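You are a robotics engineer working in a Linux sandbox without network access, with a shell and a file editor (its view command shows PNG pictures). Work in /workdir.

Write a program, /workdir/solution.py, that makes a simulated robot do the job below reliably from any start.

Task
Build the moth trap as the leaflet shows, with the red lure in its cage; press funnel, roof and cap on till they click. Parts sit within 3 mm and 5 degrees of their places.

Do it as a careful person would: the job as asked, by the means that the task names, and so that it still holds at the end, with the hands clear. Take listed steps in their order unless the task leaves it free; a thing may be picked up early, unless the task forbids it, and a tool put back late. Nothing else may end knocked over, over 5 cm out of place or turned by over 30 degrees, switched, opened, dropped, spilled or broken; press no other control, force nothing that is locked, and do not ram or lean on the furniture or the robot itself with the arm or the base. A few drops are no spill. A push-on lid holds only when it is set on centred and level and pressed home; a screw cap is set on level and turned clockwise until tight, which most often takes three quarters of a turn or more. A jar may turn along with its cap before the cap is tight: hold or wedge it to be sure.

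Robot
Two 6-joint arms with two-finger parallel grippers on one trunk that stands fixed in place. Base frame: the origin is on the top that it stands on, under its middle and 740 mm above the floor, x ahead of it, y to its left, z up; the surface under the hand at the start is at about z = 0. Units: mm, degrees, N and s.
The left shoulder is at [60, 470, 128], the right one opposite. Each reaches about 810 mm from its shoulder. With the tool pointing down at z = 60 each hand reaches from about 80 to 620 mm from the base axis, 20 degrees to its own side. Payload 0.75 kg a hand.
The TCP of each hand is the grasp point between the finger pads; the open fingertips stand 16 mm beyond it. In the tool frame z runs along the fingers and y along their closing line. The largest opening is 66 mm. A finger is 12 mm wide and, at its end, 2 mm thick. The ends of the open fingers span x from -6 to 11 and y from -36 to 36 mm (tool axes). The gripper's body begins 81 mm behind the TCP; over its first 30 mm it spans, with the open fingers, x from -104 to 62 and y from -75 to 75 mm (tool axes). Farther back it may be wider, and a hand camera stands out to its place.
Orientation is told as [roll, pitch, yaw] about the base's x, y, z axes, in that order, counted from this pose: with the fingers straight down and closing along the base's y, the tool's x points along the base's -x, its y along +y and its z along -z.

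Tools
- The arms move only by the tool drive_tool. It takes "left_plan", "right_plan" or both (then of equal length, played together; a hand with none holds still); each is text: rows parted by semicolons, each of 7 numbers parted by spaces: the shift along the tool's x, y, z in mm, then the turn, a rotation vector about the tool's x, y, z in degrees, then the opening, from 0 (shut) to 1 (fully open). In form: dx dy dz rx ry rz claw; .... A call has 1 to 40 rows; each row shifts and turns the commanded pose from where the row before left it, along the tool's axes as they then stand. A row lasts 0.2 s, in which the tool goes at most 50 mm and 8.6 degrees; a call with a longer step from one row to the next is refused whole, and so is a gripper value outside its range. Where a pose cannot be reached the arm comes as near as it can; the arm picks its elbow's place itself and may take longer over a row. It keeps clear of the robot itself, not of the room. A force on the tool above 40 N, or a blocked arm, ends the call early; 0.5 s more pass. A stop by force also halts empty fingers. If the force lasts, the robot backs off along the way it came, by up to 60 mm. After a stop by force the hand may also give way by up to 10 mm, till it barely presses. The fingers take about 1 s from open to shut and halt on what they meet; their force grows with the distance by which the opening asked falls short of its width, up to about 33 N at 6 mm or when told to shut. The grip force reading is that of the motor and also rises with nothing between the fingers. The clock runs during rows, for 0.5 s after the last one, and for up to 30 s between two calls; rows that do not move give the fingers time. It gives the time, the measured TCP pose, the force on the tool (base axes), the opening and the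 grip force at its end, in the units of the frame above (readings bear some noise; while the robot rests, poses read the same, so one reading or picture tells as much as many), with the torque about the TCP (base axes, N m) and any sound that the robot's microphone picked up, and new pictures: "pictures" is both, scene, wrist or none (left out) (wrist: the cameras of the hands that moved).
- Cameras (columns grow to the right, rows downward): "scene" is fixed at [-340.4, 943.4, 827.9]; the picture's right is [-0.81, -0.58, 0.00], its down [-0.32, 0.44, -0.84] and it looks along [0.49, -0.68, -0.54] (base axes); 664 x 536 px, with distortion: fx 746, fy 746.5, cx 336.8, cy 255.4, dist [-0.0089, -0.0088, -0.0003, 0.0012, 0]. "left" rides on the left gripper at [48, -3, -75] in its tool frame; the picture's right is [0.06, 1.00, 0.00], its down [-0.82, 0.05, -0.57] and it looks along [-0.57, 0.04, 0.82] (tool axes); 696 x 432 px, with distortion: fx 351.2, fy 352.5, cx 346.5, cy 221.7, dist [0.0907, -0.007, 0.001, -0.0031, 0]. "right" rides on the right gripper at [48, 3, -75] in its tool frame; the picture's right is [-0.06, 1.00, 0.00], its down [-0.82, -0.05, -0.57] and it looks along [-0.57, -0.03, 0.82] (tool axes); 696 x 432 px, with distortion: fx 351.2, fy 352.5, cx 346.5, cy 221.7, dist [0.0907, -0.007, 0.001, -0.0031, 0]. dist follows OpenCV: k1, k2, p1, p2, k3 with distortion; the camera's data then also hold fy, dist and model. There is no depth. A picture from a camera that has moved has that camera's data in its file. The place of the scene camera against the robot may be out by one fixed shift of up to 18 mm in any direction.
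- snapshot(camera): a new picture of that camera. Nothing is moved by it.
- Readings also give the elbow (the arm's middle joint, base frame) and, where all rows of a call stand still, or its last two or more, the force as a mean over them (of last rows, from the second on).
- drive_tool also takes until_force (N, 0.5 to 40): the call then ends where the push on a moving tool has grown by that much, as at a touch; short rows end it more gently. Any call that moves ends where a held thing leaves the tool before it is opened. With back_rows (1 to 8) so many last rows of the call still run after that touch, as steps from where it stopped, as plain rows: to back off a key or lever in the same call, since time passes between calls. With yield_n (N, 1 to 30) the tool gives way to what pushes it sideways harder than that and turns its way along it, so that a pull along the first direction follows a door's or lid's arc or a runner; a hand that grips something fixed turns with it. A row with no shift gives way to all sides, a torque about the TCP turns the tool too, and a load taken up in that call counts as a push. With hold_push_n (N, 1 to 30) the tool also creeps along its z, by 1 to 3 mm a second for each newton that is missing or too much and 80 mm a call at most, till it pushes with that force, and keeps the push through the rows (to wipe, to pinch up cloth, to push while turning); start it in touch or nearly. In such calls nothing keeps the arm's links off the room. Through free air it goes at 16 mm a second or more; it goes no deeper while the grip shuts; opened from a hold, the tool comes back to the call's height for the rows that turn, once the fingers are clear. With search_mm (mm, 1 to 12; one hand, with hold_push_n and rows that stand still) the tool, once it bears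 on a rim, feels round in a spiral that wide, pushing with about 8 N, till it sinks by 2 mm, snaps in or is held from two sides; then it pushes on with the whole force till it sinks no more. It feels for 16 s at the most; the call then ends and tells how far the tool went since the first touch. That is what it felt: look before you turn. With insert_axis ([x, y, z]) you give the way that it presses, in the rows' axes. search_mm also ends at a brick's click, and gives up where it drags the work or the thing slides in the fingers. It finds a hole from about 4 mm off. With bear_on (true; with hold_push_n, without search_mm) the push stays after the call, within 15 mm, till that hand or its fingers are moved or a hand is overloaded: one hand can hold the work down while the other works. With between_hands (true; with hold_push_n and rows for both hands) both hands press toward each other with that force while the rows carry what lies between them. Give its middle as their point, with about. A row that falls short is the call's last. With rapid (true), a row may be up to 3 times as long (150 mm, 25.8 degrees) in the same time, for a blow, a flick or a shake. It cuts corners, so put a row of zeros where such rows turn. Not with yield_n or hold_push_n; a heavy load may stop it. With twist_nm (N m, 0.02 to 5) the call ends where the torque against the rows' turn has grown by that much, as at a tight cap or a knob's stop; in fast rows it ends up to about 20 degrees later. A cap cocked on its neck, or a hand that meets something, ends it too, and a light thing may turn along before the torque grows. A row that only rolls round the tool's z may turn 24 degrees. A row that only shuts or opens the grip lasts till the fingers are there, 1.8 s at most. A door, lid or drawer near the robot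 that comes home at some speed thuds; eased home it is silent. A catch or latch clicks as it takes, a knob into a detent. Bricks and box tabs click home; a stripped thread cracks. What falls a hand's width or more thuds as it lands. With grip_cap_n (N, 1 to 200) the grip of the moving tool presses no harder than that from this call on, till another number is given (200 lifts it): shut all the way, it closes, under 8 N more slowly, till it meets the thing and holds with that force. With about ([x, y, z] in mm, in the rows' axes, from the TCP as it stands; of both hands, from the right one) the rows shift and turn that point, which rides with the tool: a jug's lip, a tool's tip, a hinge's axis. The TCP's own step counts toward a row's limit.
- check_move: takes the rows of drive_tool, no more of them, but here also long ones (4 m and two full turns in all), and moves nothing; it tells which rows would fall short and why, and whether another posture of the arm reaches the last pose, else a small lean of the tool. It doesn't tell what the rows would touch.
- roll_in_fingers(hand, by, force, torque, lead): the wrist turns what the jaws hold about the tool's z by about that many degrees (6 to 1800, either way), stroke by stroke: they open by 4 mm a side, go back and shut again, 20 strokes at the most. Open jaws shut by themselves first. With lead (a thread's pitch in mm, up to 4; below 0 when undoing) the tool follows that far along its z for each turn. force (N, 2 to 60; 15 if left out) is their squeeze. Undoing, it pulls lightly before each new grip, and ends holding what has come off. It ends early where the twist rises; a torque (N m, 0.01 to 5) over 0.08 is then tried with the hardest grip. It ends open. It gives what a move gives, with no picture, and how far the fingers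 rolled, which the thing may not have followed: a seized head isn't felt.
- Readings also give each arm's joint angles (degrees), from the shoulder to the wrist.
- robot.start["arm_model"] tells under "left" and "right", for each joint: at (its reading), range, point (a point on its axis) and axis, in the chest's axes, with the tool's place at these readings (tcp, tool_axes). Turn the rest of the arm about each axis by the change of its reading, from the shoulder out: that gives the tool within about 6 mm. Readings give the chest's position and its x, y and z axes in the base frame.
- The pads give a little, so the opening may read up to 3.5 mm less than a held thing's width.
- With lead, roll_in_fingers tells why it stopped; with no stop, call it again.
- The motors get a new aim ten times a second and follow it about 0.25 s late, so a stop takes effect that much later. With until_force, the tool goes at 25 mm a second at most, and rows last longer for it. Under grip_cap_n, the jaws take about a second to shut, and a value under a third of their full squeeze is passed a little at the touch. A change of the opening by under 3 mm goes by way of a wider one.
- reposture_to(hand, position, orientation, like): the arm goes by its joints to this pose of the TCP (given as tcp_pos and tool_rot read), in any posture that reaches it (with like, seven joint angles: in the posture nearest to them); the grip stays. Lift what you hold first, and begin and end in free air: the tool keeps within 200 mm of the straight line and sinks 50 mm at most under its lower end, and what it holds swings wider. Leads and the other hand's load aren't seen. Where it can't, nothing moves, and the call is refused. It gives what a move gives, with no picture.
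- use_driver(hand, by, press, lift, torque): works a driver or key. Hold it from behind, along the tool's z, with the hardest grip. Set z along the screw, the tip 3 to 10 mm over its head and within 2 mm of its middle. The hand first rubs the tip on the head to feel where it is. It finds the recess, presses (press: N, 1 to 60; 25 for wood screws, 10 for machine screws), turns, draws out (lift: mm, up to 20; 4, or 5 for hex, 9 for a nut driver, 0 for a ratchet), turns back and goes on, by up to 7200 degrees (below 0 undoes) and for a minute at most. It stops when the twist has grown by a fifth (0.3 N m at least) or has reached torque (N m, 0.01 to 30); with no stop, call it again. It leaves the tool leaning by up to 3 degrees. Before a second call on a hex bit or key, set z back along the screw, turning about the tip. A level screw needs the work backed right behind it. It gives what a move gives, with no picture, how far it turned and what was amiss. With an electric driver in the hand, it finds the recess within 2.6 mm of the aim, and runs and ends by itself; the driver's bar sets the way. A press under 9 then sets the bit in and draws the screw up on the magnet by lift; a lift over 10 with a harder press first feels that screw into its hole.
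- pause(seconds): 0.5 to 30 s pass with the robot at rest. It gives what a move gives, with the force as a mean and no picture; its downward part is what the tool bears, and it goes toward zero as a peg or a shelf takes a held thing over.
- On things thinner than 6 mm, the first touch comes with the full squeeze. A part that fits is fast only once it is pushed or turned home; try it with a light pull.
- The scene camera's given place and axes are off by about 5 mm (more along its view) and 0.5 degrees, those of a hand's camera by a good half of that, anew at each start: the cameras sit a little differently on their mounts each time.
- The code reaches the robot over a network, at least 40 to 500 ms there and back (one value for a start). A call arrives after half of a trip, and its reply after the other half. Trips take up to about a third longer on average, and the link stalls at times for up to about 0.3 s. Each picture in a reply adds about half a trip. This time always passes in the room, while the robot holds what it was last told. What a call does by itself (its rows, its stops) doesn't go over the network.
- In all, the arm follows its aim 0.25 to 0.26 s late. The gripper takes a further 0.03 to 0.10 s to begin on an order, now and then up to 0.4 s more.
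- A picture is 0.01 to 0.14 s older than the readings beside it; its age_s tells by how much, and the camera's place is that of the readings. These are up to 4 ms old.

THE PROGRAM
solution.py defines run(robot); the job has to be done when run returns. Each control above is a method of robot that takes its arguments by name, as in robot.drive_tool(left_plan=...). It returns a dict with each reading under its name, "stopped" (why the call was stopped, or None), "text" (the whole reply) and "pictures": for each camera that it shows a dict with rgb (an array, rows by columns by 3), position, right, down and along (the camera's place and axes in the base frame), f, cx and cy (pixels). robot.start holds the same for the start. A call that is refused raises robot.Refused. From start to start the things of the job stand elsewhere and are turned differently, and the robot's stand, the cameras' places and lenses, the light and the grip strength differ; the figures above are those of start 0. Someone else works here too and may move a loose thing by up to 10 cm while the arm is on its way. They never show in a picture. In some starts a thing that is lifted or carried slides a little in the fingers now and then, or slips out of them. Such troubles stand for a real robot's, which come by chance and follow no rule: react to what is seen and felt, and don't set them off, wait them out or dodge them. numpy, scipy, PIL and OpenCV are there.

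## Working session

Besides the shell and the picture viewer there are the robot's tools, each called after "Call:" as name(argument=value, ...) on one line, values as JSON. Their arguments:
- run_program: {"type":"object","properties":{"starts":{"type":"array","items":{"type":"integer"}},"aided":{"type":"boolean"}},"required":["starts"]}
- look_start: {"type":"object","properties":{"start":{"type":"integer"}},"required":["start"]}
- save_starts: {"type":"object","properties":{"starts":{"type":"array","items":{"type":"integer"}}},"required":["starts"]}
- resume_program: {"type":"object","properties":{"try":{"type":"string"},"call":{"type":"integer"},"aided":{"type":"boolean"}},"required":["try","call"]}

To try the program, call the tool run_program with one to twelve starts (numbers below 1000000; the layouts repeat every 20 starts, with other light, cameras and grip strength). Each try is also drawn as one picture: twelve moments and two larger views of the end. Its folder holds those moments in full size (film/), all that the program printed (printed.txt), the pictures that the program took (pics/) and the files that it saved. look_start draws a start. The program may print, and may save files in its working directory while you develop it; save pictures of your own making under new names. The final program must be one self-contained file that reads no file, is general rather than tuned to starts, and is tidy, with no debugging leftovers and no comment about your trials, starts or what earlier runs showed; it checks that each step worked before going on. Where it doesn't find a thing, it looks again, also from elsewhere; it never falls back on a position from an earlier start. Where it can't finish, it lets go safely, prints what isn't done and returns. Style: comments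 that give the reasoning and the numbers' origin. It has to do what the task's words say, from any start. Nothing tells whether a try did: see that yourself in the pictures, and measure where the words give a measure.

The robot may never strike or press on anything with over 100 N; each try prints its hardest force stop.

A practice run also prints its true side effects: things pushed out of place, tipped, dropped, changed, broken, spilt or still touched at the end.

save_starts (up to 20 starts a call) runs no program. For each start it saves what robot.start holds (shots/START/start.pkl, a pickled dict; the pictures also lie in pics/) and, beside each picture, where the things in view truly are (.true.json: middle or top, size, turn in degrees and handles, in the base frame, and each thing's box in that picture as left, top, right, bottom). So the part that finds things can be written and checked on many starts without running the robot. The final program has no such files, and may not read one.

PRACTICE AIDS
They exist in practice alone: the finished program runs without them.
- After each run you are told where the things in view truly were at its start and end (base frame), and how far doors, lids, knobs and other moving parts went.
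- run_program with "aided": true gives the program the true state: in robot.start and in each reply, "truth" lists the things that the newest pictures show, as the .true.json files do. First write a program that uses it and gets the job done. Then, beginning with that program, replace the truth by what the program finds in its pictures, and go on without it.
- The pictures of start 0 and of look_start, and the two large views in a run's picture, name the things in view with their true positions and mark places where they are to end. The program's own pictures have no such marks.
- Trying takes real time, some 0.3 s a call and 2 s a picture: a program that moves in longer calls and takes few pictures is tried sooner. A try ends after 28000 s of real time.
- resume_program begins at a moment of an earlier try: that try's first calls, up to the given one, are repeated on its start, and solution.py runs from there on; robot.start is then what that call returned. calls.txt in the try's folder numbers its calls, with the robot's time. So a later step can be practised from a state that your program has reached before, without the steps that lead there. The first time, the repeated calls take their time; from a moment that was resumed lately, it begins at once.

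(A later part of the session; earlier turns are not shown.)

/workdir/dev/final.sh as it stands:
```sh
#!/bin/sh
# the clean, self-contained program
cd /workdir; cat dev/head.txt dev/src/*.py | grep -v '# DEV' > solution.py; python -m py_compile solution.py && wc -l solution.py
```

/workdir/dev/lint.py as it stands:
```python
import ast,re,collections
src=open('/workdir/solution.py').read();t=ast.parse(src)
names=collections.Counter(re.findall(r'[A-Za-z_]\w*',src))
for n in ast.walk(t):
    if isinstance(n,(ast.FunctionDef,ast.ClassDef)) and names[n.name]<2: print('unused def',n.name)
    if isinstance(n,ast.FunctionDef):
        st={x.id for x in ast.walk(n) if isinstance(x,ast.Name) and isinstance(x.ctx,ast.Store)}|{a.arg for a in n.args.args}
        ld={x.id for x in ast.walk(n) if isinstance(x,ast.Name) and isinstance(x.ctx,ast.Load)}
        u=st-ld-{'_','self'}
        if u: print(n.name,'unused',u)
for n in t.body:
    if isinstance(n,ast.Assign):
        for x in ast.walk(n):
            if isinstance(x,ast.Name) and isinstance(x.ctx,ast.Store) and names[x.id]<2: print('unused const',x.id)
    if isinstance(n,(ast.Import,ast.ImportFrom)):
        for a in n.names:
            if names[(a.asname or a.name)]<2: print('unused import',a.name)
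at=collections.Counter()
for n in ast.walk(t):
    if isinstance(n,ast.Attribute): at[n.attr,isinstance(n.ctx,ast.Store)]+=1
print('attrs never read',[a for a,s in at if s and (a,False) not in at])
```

Call:
run_program(starts=[139,143,144,145,146,147,148,149,150,151,152,153], aided=true)

```text
start 139: the program ran to its end; ended at 406 s after 218 calls; force stops 0; side effects: none; picture: runs/066_start139/film.png
truly, at the start (base frame, mm): trap pot middle [327.0, 105.0, 53.0], turned -1.0 degrees; lure cage middle [267.0, -13.0, 27.0], turned -159.0 degrees; moth lure middle [283.0, -61.0, 11.0], turned 58.0 degrees; trap funnel middle [342.0, 357.0, 44.0], turned 48.0 degrees; trap roof middle [500.0, -311.0, 20.0], turned -85.0 degrees; trap cap middle [183.0, -119.0, 13.0], turned -76.0 degrees; trap leaflet middle [600.0, 301.0, 133.0], turned -94.0 degrees
truly, at the end (base frame, mm): trap pot middle [330.0, 104.0, 53.0], turned -1.0 degrees; trap funnel middle [330.0, 104.0, 141.0], turned 9.0 degrees; trap roof middle [330.0, 104.0, 195.0], turned 9.0 degrees; trap cap middle [330.0, 104.0, 220.0], turned -37.0 degrees
[c218] The trap is built.

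start 143: the program ran to its end; ended at 347 s after 205 calls; force stops 0; side effects: none; picture: runs/066_start143/film.png
truly, at the start (base frame, mm): trap pot middle [103.0, 143.0, 53.0], turned -11.0 degrees; lure cage middle [377.0, 104.0, 27.0], turned 26.0 degrees; moth lure middle [351.0, -56.0, 11.0], turned -100.0 degrees; trap funnel middle [323.0, 358.0, 44.0], turned -77.0 degrees; trap roof middle [393.0, -280.0, 20.0], turned 132.0 degrees; trap cap middle [278.0, 2.0, 13.0], turned -3.0 degrees; trap leaflet middle [598.0, 362.0, 133.0], turned -92.0 degrees
truly, at the end (base frame, mm): trap pot middle [103.0, 141.0, 53.0], turned -11.0 degrees; trap funnel middle [103.0, 141.0, 141.0], turned -135.0 degrees; trap roof middle [103.0, 141.0, 195.0], turned -135.0 degrees; trap cap middle [103.0, 141.0, 220.0], turned -18.0 degrees
[c205] The trap is built.

start 144: the program ran to its end; ended at 373 s after 206 calls; force stops 0; side effects: none; picture: runs/066_start144/film.png
truly, at the start (base frame, mm): trap pot middle [159.0, 134.0, 53.0], turned 8.0 degrees; lure cage middle [221.0, -49.0, 27.0], turned -54.0 degrees; moth lure middle [376.0, 37.0, 11.0], turned -32.0 degrees; trap funnel middle [237.0, 340.0, 44.0], turned 120.0 degrees; trap roof middle [309.0, -203.0, 20.0], turned 144.0 degrees; trap cap middle [309.0, 171.0, 13.0], turned -166.0 degrees; trap leaflet middle [551.0, 349.0, 133.0], turned -88.0 degrees
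truly, at the end (base frame, mm): trap pot middle [158.0, 134.0, 53.0], turned 8.0 degrees; trap funnel middle [158.0, 134.0, 141.0], turned 90.0 degrees; trap roof middle [158.0, 134.0, 195.0], turned -180.0 degrees; trap cap middle [158.0, 134.0, 220.0], turned 98.0 degrees; trap leaflet middle [551.0, 349.0, 133.0], turned -88.0 degrees
[c206] The trap is built.

start 145: the program ran to its end; ended at 419 s after 228 calls; force stops 0; side effects: none; picture: runs/066_start145/film.png
truly, at the start (base frame, mm): trap pot middle [194.0, 127.0, 53.0], turned 70.0 degrees; lure cage middle [432.0, -29.0, 27.0], turned -79.0 degrees; moth lure middle [314.0, 143.0, 11.0], turned 113.0 degrees; trap funnel middle [258.0, 355.0, 44.0], turned 166.0 degrees; trap roof middle [321.0, -245.0, 20.0], turned 94.0 degrees; trap cap middle [73.0, -84.0, 13.0], turned 130.0 degrees; trap leaflet middle [513.0, 324.0, 133.0], turned -96.0 degrees
truly, at the end (base frame, mm): trap pot middle [258.0, -6.0, 53.0], turned 82.0 degrees; trap funnel middle [258.0, -6.0, 141.0], turned 137.0 degrees; trap roof middle [258.0, -6.0, 195.0], turned 137.0 degrees; trap cap middle [258.0, -6.0, 220.0], turned 78.0 degrees; trap leaflet middle [513.0, 324.0, 133.0], turned -96.0 degrees
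[c228] The trap is built.

start 146: the program ran to its end; ended at 404 s after 219 calls; force stops 0; side effects: none; picture: runs/066_start146/film.png
truly, at the start (base frame, mm): trap pot middle [349.0, 143.0, 53.0], turned -110.0 degrees; lure cage middle [198.0, 143.0, 27.0], turned 45.0 degrees; moth lure middle [16.0, 117.0, 11.0], turned 51.0 degrees; trap funnel middle [271.0, 391.0, 44.0], turned 127.0 degrees; trap roof middle [259.0, -247.0, 20.0], turned -27.0 degrees; trap cap middle [205.0, -32.0, 13.0], turned -6.0 degrees; trap leaflet middle [567.0, 374.0, 133.0], turned -90.0 degrees
truly, at the end (base frame, mm): trap pot middle [350.0, 147.0, 53.0], turned -111.0 degrees; trap funnel middle [350.0, 147.0, 141.0], turned 98.0 degrees; trap roof middle [350.0, 147.0, 195.0], turned 8.0 degrees; trap cap middle [350.0, 147.0, 220.0], turned 21.0 degrees
[c219] The trap is built.

start 147: the program ran to its end; ended at 419 s after 230 calls; force stops 0; side effects: none; picture: runs/066_start147/film.png
truly, at the start (base frame, mm): trap pot middle [345.0, 126.0, 53.0], turned 100.0 degrees; lure cage middle [281.0, -82.0, 27.0], turned -41.0 degrees; moth lure middle [173.0, 120.0, 11.0], turned -80.0 degrees; trap funnel middle [376.0, 349.0, 44.0], turned -114.0 degrees; trap roof middle [428.0, -105.0, 20.0], turned -129.0 degrees; trap cap middle [490.0, 113.0, 13.0], turned 178.0 degrees; trap leaflet middle [624.0, 420.0, 133.0], turned -88.0 degrees
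truly, at the end (base frame, mm): trap pot middle [343.0, 128.0, 53.0], turned 101.0 degrees; trap funnel middle [343.0, 128.0, 141.0], turned -148.0 degrees; trap roof middle [343.0, 128.0, 195.0], turned -148.0 degrees; trap cap middle [343.0, 128.0, 220.0], turned 129.0 degrees
[c32] Trouble: the funnel slipped out of the fingers.
[c230] The trap is built.

start 148: the program ran to its end; ended at 395 s after 226 calls; force stops 0; side effects: none; picture: runs/066_start148/film.png
truly, at the start (base frame, mm): trap pot middle [157.0, 47.0, 53.0], turned 106.0 degrees; lure cage middle [111.0, -193.0, 27.0], turned 136.0 degrees; moth lure middle [386.0, 92.0, 11.0], turned -18.0 degrees; trap funnel middle [219.0, 245.0, 44.0], turned -69.0 degrees; trap roof middle [303.0, -225.0, 20.0], turned -103.0 degrees; trap cap middle [286.0, 21.0, 13.0], turned 99.0 degrees; trap leaflet middle [546.0, 188.0, 133.0], turned -86.0 degrees
truly, at the end (base frame, mm): trap pot middle [158.0, 46.0, 53.0], turned 106.0 degrees; trap funnel middle [158.0, 46.0, 141.0], turned -93.0 degrees; trap roof middle [158.0, 46.0, 195.0], turned -93.0 degrees; trap cap middle [158.0, 46.0, 220.0], turned 31.0 degrees
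[c32] Trouble: the funnel slipped out of the fingers.
[c226] The trap is built.

start 149: the program ran to its end; ended at 484 s after 226 calls; force stops 0; side effects: none; picture: runs/066_start149/film.png
truly, at the start (base frame, mm): trap pot middle [405.0, 82.0, 53.0], turned -109.0 degrees; lure cage middle [175.0, -187.0, 27.0], turned 36.0 degrees; moth lure middle [272.0, 33.0, 11.0], turned -96.0 degrees; trap funnel middle [297.0, 339.0, 44.0], turned 2.0 degrees; trap roof middle [466.0, -220.0, 20.0], turned -77.0 degrees; trap cap middle [379.0, -47.0, 13.0], turned 101.0 degrees; trap leaflet middle [609.0, 316.0, 133.0], turned -88.0 degrees
truly, at the end (base frame, mm): trap pot middle [163.0, 18.0, 53.0], turned -124.0 degrees; trap funnel middle [163.0, 18.0, 141.0], turned -43.0 degrees; trap roof middle [163.0, 18.0, 195.0], turned -43.0 degrees; trap cap middle [163.0, 18.0, 220.0], turned 122.0 degrees
[c226] The trap is built.

start 150: the program ran to its end; ended at 503 s after 280 calls; force stops 0; side effects: none; picture: runs/066_start150/film.png
truly, at the start (base frame, mm): trap pot middle [193.0, 132.0, 53.0], turned 84.0 degrees; lure cage middle [143.0, 7.0, 27.0], turned -148.0 degrees; moth lure middle [151.0, 232.0, 11.0], turned 0.0 degrees; trap funnel middle [3.0, 261.0, 44.0], turned -100.0 degrees; trap roof middle [125.0, -169.0, 20.0], turned -124.0 degrees; trap cap middle [316.0, 92.0, 13.0], turned -30.0 degrees; trap leaflet middle [453.0, 400.0, 133.0], turned -88.0 degrees
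truly, at the end (base frame, mm): trap pot middle [343.0, -76.0, 53.0], turned 74.0 degrees; trap funnel middle [343.0, -76.0, 141.0], turned -6.0 degrees; trap roof middle [343.0, -76.0, 195.0], turned 174.0 degrees; trap cap middle [343.0, -76.0, 220.0], turned 2.0 degrees; trap leaflet middle [453.0, 400.0, 133.0], turned -88.0 degrees
[c190] Trouble: the lure can't be brought to its seat as it is held.
[c280] The trap is built.

start 151: the program ran to its end; ended at 345 s after 203 calls; force stops 0; side effects: none; picture: runs/066_start151/film.png
truly, at the start (base frame, mm): trap pot middle [204.0, 45.0, 53.0], turned 180.0 degrees; lure cage middle [287.0, -85.0, 27.0], turned -91.0 degrees; moth lure middle [162.0, 188.0, 11.0], turned -169.0 degrees; trap funnel middle [175.0, 284.0, 44.0], turned 85.0 degrees; trap roof middle [161.0, -214.0, 20.0], turned -166.0 degrees; trap cap middle [403.0, 11.0, 13.0], turned -79.0 degrees; trap leaflet middle [550.0, 287.0, 133.0], turned -92.0 degrees
truly, at the end (base frame, mm): trap pot middle [205.0, 42.0, 53.0], turned 178.0 degrees; trap funnel middle [205.0, 42.0, 141.0], turned 71.0 degrees; trap roof middle [205.0, 42.0, 195.0], turned 161.0 degrees; trap cap middle [205.0, 42.0, 220.0], turned -68.0 degrees; trap leaflet middle [550.0, 287.0, 133.0], turned -92.0 degrees
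[c203] The trap is built.

start 152: the program ran to its end; ended at 380 s after 216 calls; force stops 0; side effects: none; picture: runs/066_start152/film.png
truly, at the start (base frame, mm): trap pot middle [368.0, 396.0, 53.0], turned -60.0 degrees; lure cage middle [265.0, 201.0, 27.0], turned 148.0 degrees; moth lure middle [275.0, -13.0, 11.0], turned 49.0 degrees; trap funnel middle [81.0, 248.0, 44.0], turned 109.0 degrees; trap roof middle [484.0, -55.0, 20.0], turned 123.0 degrees; trap cap middle [180.0, 106.0, 13.0], turned 174.0 degrees; trap leaflet middle [600.0, 392.0, 133.0], turned -91.0 degrees
truly, at the end (base frame, mm): trap pot middle [157.0, -26.0, 53.0], turned -118.0 degrees; trap funnel middle [157.0, -26.0, 141.0], turned 120.0 degrees; trap roof middle [157.0, -26.0, 195.0], turned 120.0 degrees; trap cap middle [157.0, -26.0, 220.0], turned -167.0 degrees
[c216] The trap is built.

start 153: the program ran to its end; ended at 356 s after 216 calls; force stops 0; side effects: none; picture: runs/066_start153/film.png
truly, at the start (base frame, mm): trap pot middle [318.0, -2.0, 53.0], turned 59.0 degrees; lure cage middle [133.0, 53.0, 27.0], turned -137.0 degrees; moth lure middle [109.0, -44.0, 11.0], turned 82.0 degrees; trap funnel middle [-53.0, 182.0, 44.0], turned 8.0 degrees; trap roof middle [39.0, -181.0, 20.0], turned -118.0 degrees; trap cap middle [226.0, -242.0, 13.0], turned 33.0 degrees; trap leaflet middle [329.0, 379.0, 133.0], turned -93.0 degrees
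truly, at the end (base frame, mm): trap pot middle [317.0, -7.0, 53.0], turned 59.0 degrees; trap funnel middle [317.0, -7.0, 141.0], turned 45.0 degrees; trap roof middle [317.0, -7.0, 195.0], turned -135.0 degrees; trap cap middle [317.0, -7.0, 220.0], turned 27.0 degrees; trap leaflet middle [329.0, 379.0, 133.0], turned -93.0 degrees
[c216] The trap is built.
```

```bash
cd /workdir; sh dev/final.sh; python dev/lint.py; awk 'length>120' solution.py | head; grep -n -i -E "DEV\b|truth|pickle|open\(|traceback|notes|tried|start [0-9]|trial|earlier run" solution.py; grep -n -E "^(import|from) " solution.py; cp solution.py dev/solution_final_2.py; sed -n 1,345p solution.py
```

```text
2284 solution.py
unused def run
attrs never read []
906:        self.grasps = {side: [] for side in SIDES}      # the tool poses that have been tried
13:from collections import namedtuple
14:from itertools import chain, islice
16:import cv2
17:import numpy as np
18:from scipy.spatial.distance import cdist
"""Builds the moth trap: funnel onto the pot, roof onto the funnel's posts, cage into the roof,
red lure into the cage, cap onto the roof. That is the leaflet's order.

The arms' readings are off by millimetres and degrees, so nothing rests on them alone:
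  - Every picture is matched against models of the parts. One filter turns these matches into the
    poses of the parts and the errors of arms and cameras (View, World).
  - Grasps and ways are planned from those poses, clear of everything else (Room, best_grasp).
  - One hand fits a part while the other looks on from the side. Each step is checked: a grip by
    the gap between the fingers, a press by its click, a seat by a picture (Job).
  - A part that has moved, slipped or fallen is looked for and taken again.
"""

from collections import namedtuple
from itertools import chain, islice

import cv2
import numpy as np
from scipy.spatial.distance import cdist

SIDES = ("left", "right")
X_AXIS, Y_AXIS, UP = np.eye(3)
ORIGIN = np.eye(4)


# ----------------------------------------------------------------------------
# Poses: 4 x 4 matrices, in mm; angles in degrees
# ----------------------------------------------------------------------------

def rot(vector):
    return cv2.Rodrigues(np.radians(np.asarray(vector, float)))[0]


def rotvec(matrix):
    return np.degrees(cv2.Rodrigues(np.ascontiguousarray(matrix))[0].ravel())


def pose(position=(0, 0, 0), turn=ORIGIN[:3, :3]):
    result = ORIGIN.copy()
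    result[:3, :3], result[:3, 3] = turn, position
    return result


def inv(frame):
    return pose(-frame[:3, :3].T @ frame[:3, 3], frame[:3, :3].T)


def apply(frame, points):
    return np.asarray(points, float) @ frame[:3, :3].T + frame[:3, 3]


def nudged(frame, step):
    """The frame shifted by step[:3] and turned by step[3:] about its own origin (outer axes)."""
    return pose(frame[:3, 3] + step[:3], rot(step[3:]) @ frame[:3, :3])


def between(start, end):
    """The step for which nudged(start, step) is end."""
    return np.r_[end[:3, 3] - start[:3, 3], rotvec(end[:3, :3] @ start[:3, :3].T)]


def raised(frame, height):
    return pose(frame[:3, 3] + height * UP, frame[:3, :3])


def spread_of(shift, lean, turn):
    return np.array([shift, shift, shift, lean, lean, turn], float)


def pivoted(spread, lever):
    """The covariance of a pose that shifts by these spreads and turns about a point, lever away."""
    modes = np.diag(spread)
    modes[3:, :3] = np.cross(np.radians(modes[3:, 3:]), lever)
    return modes.T @ modes


def norm(vector):
    return float(np.sqrt(np.dot(vector, vector)))


def wrap(angle, period=360):
    return (angle + period / 2) % period - period / 2


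def bearing(vector):
    return float(np.degrees(np.arctan2(vector[1], vector[0])))


def outward(angle):
    return rot(angle * UP)[:, 0]


def tilt(frame):
    return float(np.degrees(np.arccos(np.clip(frame[2, 2], -1, 1))))


def ring(radius, height, count, phase=0.0):
    angle = np.radians(phase) + np.arange(count) * 2 * np.pi / count
    return np.c_[radius * np.cos(angle), radius * np.sin(angle), np.full(count, float(height))]


def grid(*axes):
    return np.stack(np.meshgrid(*axes, indexing="ij"), -1).reshape(-1, len(axes)).astype(float)


# ----------------------------------------------------------------------------
# The parts. All are turned shapes; the figures are measured from close
# pictures, with z = 0 at the foot of the upright part.
# ----------------------------------------------------------------------------

TABLE, WHITE, YELLOW, GREEN, RED, BLACK, OTHER = range(7)


class Solid:
    """An outline of (radius, z, sharp) corners, spun about an upright axis.

    It runs outward along the underside, up the outside and back over the top.
    Corners marked sharp show as crisp circles in a picture.
    """

    def __init__(self, colour, outline, at=(0, 0, 0)):
        self.colour, self.at = colour, np.array(at, float)
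        self.r, self.z, self.sharp = np.array(outline, float).T
        dr, self.dz = np.diff(self.r), np.diff(self.z)
        # The light comes from above: faces that look up are bright, those in a hole are dark.
        self.shade = (-dr - 0.3 * (self.dz < 0) * abs(self.dz)) / np.hypot(dr, self.dz)
        self.dz = np.where(self.dz == 0, 1e-3, self.dz)
        self.slope = dr / self.dz

    def hit(self, eye, rays):
        """Where along each ray the solid is first met, and the shade of that face."""
        eye = eye - self.at
        a0, a1 = self.r[:-1] + self.slope * (eye[2] - self.z[:-1]), self.slope * rays[:, 2:]
        a = (rays[:, :2] ** 2).sum(1)[:, None] - a1 ** 2
        b = (rays[:, :2] @ eye[:2])[:, None] - a0 * a1
        with np.errstate(all="ignore"):
            root = np.sqrt(b * b - a * (eye[:2] @ eye[:2] - a0 ** 2))
            t = np.stack([(-b - root) / a, (-b + root) / a])
            along = (eye[2] + t * rays[:, 2:] - self.z[:-1]) / self.dz
            t = np.where((along >= 0) & (along <= 1) & (t > 0), t, np.inf).min(0)
        return t.min(1), self.shade[t.argmin(1)]

    def distance(self, points):
        """From the surface; below zero inside."""
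        points = points - self.at
        r, z = np.hypot(points[:, :1], points[:, 1:2]) - self.r[:-1], points[:, 2:] - self.z[:-1]
        dr = np.diff(self.r)
        along = np.clip((r * dr + z * self.dz) / (dr ** 2 + self.dz ** 2), 0, 1)
        crossings = ((z / self.dz >= 0) & (z / self.dz < 1) & (r < self.slope * z)).sum(1)
        return np.hypot(r - along * dr, z - along * self.dz).min(1) * (1 - 2 * (crossings % 2))

    def edges(self, eye, spacing):
        """Points and tangents of the sharp circles and of the side contours seen from eye."""
        points, tangents = [np.zeros((0, 3))], [np.zeros((0, 3))]
        for r, z in zip(self.r[self.sharp > 0], self.z[self.sharp > 0]):
            unit = ring(1, 0, int(np.clip(2 * np.pi * r / spacing, 12, 160)))
            points.append(r * unit + z * UP)
            tangents.append(np.cross(UP, unit))
        eye = eye - self.at
        for r, z, dz, slope in zip(self.r, self.z, self.dz, self.slope):
            cosine = (r + slope * (eye[2] - z)) / max(norm(eye[:2]), 1e-6)
            if dz > 4 and abs(cosine) < 0.97:
                rise = np.linspace(0, dz, int(np.clip(dz / spacing, 2, 30)) + 2)[1:-1, None]
                for sign in (-1, 1):
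                    unit = outward(bearing(eye) + sign * np.degrees(np.arccos(cosine)))
                    points.append((r + slope * rise) * unit + (z + rise) * UP)
                    tangents.append(np.tile(slope * unit + UP, (len(rise), 1)))
        return np.vstack(points) + self.at, np.vstack(tangents)


class Shape:
    def __init__(self, *solids):
        self.solids, self.colour = solids, solids[0].colour
        self.radius = solids[0].r.max()
        self.height = max(solid.z.max() for solid in solids)
        self.middle = self.height / 2 * UP
        self.hull = np.vstack([ring(r, z, int(6 + r / 4)) + solid.at for solid in solids
                               for r, z in zip(solid.r, solid.z) if r > 0])
        body = np.vstack([ring(r, z, 10) for r, z in zip(solids[0].r, solids[0].z) if r > 0.6 * self.radius])
        self.core = body.mean(0) + 0.8 * (body - body.mean(0))      # well inside any outline
        # On its side it lies so that its middle is lowest.
        self.rest_tilts = 0, min(range(80, 91), key=lambda angle: apply(
            self.grounded(rot(angle * Y_AXIS)), self.middle)[2]), 180

    def grounded(self, turn, spot=(0, 0)):
        """The pose with this turn in which it touches the table, its middle over the spot."""
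        solid = self.solids[0]
        lowest = min((solid.z * turn[2, 2] - solid.r * norm(turn[2, :2])).min(), (self.hull @ turn[2]).min())
        return pose([*(spot[:2] - (turn @ self.middle)[:2]), -lowest], turn)

    def rests(self, tilts, bearings, floor=0.0):
        """Poses at these tilts, toward so many bearings, on a floor of that height."""
        return [raised(self.grounded(rot(turn * UP) @ rot(angle * Y_AXIS)), floor) for angle in tilts
                for turn in np.arange(bearings if angle % 180 else 1) * 360 / bearings]

    def settled(self, place):
        """The pose in which it comes to rest from about this one: standing, lying or upside down."""
        change = min((angle - tilt(place) for angle in self.rest_tilts), key=abs)
        turn = rot(change * outward(bearing(place[:3, 2]) + 90)) @ place[:3, :3]
        return self.grounded(turn, apply(place, self.middle))

    def reversed(self, place):
        """The pose with its ends swapped."""
        return place @ pose(self.height * UP, rot(180 * Y_AXIS))

    def distance(self, balls):
        """Of the nearest ball. Beyond 25 mm the enclosing cylinder stands in for the shape."""
        beyond = np.maximum(np.c_[np.hypot(balls[:, 0], balls[:, 1]) - self.radius,
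                                  abs(balls[:, 2] - self.height / 2) - self.height / 2], 0)
        away = np.hypot(*beyond.T) - balls[:, 3]
        near = balls[away < 25]
        if not len(near):
            return away.min()
        return min(25, *[(solid.distance(near[:, :3]) - near[:, 3]).min() for solid in self.solids])


POST_CIRCLE = 57.0
POSTS = ring(POST_CIRCLE, 0, 4, 45)
SHAPES = {
    "pot": Shape(Solid(WHITE, [(0, 0, 0), (51.8, 0, 1), (63.5, 93, 0), (65.1, 93, 1), (65.1, 105, 1),
                               (60.7, 105, 1), (49, 3, 0), (0, 3, 0)])),
    "funnel": Shape(Solid(YELLOW, [(16, 0, 0), (58.4, 0, 1), (58.4, 8, 0), (65, 8, 1), (65, 35.5, 1),
                                   (51, 35.5, 1), (16, 0.9, 1), (16, 0, 0)]),
                    *[Solid(YELLOW, [(6, 35.5, 0), (6, 78, 1), (3.2, 78, 0), (3.2, 85, 0),
                                     (2, 86.8, 1), (0, 87.5, 0)], at) for at in POSTS]),
    "roof": Shape(Solid(GREEN, [(12.1, 5.6, 0), (78, 5.6, 1), (78, 12.6, 1), (21, 19.6, 1), (21, 31.7, 1),
                                (15.8, 31.7, 0), (15.8, 40, 1), (12.1, 40, 1), (12.1, 5.6, 0)]),
                  *[Solid(YELLOW, [(4.8, 15.5, 0), (4.8, 16.3, 1), (0, 16.4, 0)], at) for at in POSTS],
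                  *[Solid(GREEN, [(0, 0, 0), (7, 0, 0), (7, 5.6, 0)], at) for at in POSTS]),
    "cap": Shape(Solid(WHITE, [(0, 23, 0), (17.3, 23, 0), (17.3, 0, 1), (20.9, 0, 1), (20.9, 25.5, 1),
                               (0, 25.5, 0)])),
    "cage": Shape(Solid(BLACK, [(0, 0, 0), (9.4, 0, 1), (11.4, 2, 1), (11.4, 40, 0), (15.5, 40, 1),
                                (15.5, 42, 1), (11.4, 42, 0), (11.4, 53, 1), (9.4, 53, 1), (9.4, 2, 0), (0, 2, 0)])),
    "lure": Shape(Solid(RED, [(0, 0, 0), (6.45, 0, 1), (6.45, 21.2, 1), (0, 21.2, 0)])),
}
SMALL = ("cage", "lure", "cap")     # these fit between the fingers in any pose
MARKED = ("funnel", "roof")         # these have posts or dots, so their turn shows and matters
ON_TABLE = np.array([1, 1, 0.002, 0.002, 0.002, 1])     # there a part can only slide and turn


# ----------------------------------------------------------------------------
# The robot. Link lengths and joint ranges are those of robot.start["arm_model"].
# ----------------------------------------------------------------------------

SHOULDER = {"left": np.array([60, 470, 128.0]), "right": np.array([60, -470, 128.0])}
SENSE = {"left": -1, "right": 1}            # the arms' turning joints count in mirrored senses
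UPPER_ARM, FOREARM, HAND = np.array([60, 0, 300.0]), 300.0, 200.0
JOINT_RANGE = np.array([[-175, -104, 2, -175, -105, -175], [175, 70, 178, 175, 126, 175]])
FINGERS_DOWN = np.diag([-1.0, 1, -1])
OPENING = 66.0
TIP = np.array([2.5, 0, 16.0])              # middle of the fingertips, tool frame


def tool_pose(position, heading, lean=0.0):
    """Fingers closing level, leaning from straight down toward the heading; the camera is behind."""
    return pose(position, rot(heading * UP) @ rot(-lean * Y_AXIS) @ FINGERS_DOWN)


def forward(side, joints, stretch=(0, 0)):
    """Elbow, wrist and tool pose at these joint angles."""
    sense = SENSE[side]
    turn = rot(sense * joints[0] * UP) @ rot(joints[1] * Y_AXIS)
    elbow = SHOULDER[side] + turn @ (UPPER_ARM + stretch[0] * UP)
    turn = turn @ rot(joints[2] * Y_AXIS)
    wrist = elbow + (FOREARM + stretch[1]) * turn[:, 2]
    turn = turn @ rot(sense * joints[3] * UP) @ rot(joints[4] * Y_AXIS) @ rot(sense * joints[5] * UP)
    return elbow, wrist, pose(wrist + HAND * turn[:, 2], turn)


def inverse(side, tool):
    """Joint angles for a tool pose (elbow up, wrist bent down), or None beyond the reach."""
    reach = tool[:3, 3] - HAND * tool[:3, 2] - SHOULDER[side]
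    upper, span = norm(UPPER_ARM), norm(reach)
    if not 100 < span < upper + FOREARM:
        return None
    waist = bearing(reach)
    kink = np.degrees(np.arctan2(UPPER_ARM[0], UPPER_ARM[2]))
    bend = np.degrees(np.arccos((span ** 2 - upper ** 2 - FOREARM ** 2) / (2 * upper * FOREARM)))
    lift = np.degrees(np.arccos((span ** 2 + upper ** 2 - FOREARM ** 2) / (2 * upper * span)))
    shoulder = np.degrees(np.arctan2(norm(reach[:2]), reach[2])) - lift - kink
    rest = (rot(waist * UP) @ rot((shoulder + bend + kink) * Y_AXIS)).T @ tool[:3, :3]
    return np.array([SENSE[side] * waist, shoulder, bend + kink, SENSE[side] * bearing(rest[:, 2]),
                     tilt(rest), SENSE[side] * bearing([-rest[2, 0], rest[2, 1]])])


def rod(start, end, radius):
    """A row of balls (x, y, z, radius) that fills a capsule."""
    count = int(norm(np.subtract(end, start)) / radius) + 2
    return np.c_[np.linspace(start, end, count), np.full(count, float(radius))]


def moved(frame, balls):
    return np.c_[apply(frame, balls[:, :3]), balls[:, 3]]


# The gripper's body is the box given for it, and the wrist behind that.
GRIPPER_BODY = np.vstack([
    np.c_[grid(np.linspace(-89, 47, 7), np.linspace(-60, 60, 6), [-96, -125]), np.full(84, 16.0)],
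    rod([0, 0, -140], [0, 0, -200], 45)])
# The mast between the arms leans back from its foot; each arm stands on a wide plate.
MAST = np.vstack([rod([0, 0, 10], [0, 0, 50], 55), rod([0, 0, 70], [-130, 0, 560], 28)])
ARM_FEET = {side: np.vstack([np.c_[ring(75, 0, 12) + at * [1, 1, 0], np.full(12, 32.0)],
                             rod(at * [1, 1, 0.2], at, 65)]) for side, at in SHOULDER.items()}


def finger_balls():
    """One finger, with its pad at y = 0. It is a wedge, 2 mm thick and 11 mm wide at its tip."""
    balls = []
    for back in (2, 7, 14, 24, 37, 53, 72):
        half_thick, half_wide = min(1 + 0.19 * back, 13), 5.5 + 0.3 * back
        balls += [(TIP[0] + x, half_thick, TIP[2] - back, 1.2 * half_thick)
                  for x in np.linspace(-1, 1, 3) * (half_wide - half_thick)]
    return np.array(balls)


FINGER = finger_balls()


def hand_balls(gap):
    """Fingers and body, tool frame."""
    return np.vstack([FINGER + gap / 2 * np.eye(4)[1], (FINGER + gap / 2 * np.eye(4)[1]) * [1, -1, 1, 1],
                      GRIPPER_BODY])


def arm_balls(side, joints, tool, gap):
    """Hand, forearm and upper arm."""
    elbow, wrist, _ = forward(side, joints)
    return [moved(tool, hand_balls(gap)), rod(wrist, elbow, 38), rod(elbow, SHOULDER[side], 42)]


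# The leaflet is a sheet of 420 by 300 mm that leans back by 28 degrees from the front edge of its
# foot. Its frame stands in the middle of that edge, with x pointing back.
LEAFLET_HALF_WIDTH, LEAFLET_TOP, LEAFLET_DEPTH = 210.0, np.array([141, 0, 265.0]), 193.0
LEAFLET_DOUBT = 6.0     # it is measured more coarsely than the parts
LEAFLET_BALLS = np.vstack([rod(along * reach - 200 * Y_AXIS, along * reach + 200 * Y_AXIS, 22)
                           for reach in (LEAFLET_TOP, LEAFLET_DEPTH * X_AXIS)
                           for along in np.linspace(0.06, 0.97, 10)])


def leaflet_distance(points):
    """From the wedge that the sheet and its foot fill, in the leaflet's frame."""
    face = points @ np.cross(LEAFLET_TOP, Y_AXIS) / norm(LEAFLET_TOP)
    beyond = np.c_[np.maximum(face, points[:, 2] - LEAFLET_TOP[2]),
                   abs(points[:, 1]) - LEAFLET_HALF_WIDTH, points[:, 0] - LEAFLET_DEPTH]
    return np.linalg.norm(np.maximum(beyond, 0), axis=1) + np.minimum(beyond.max(1), 0)
```

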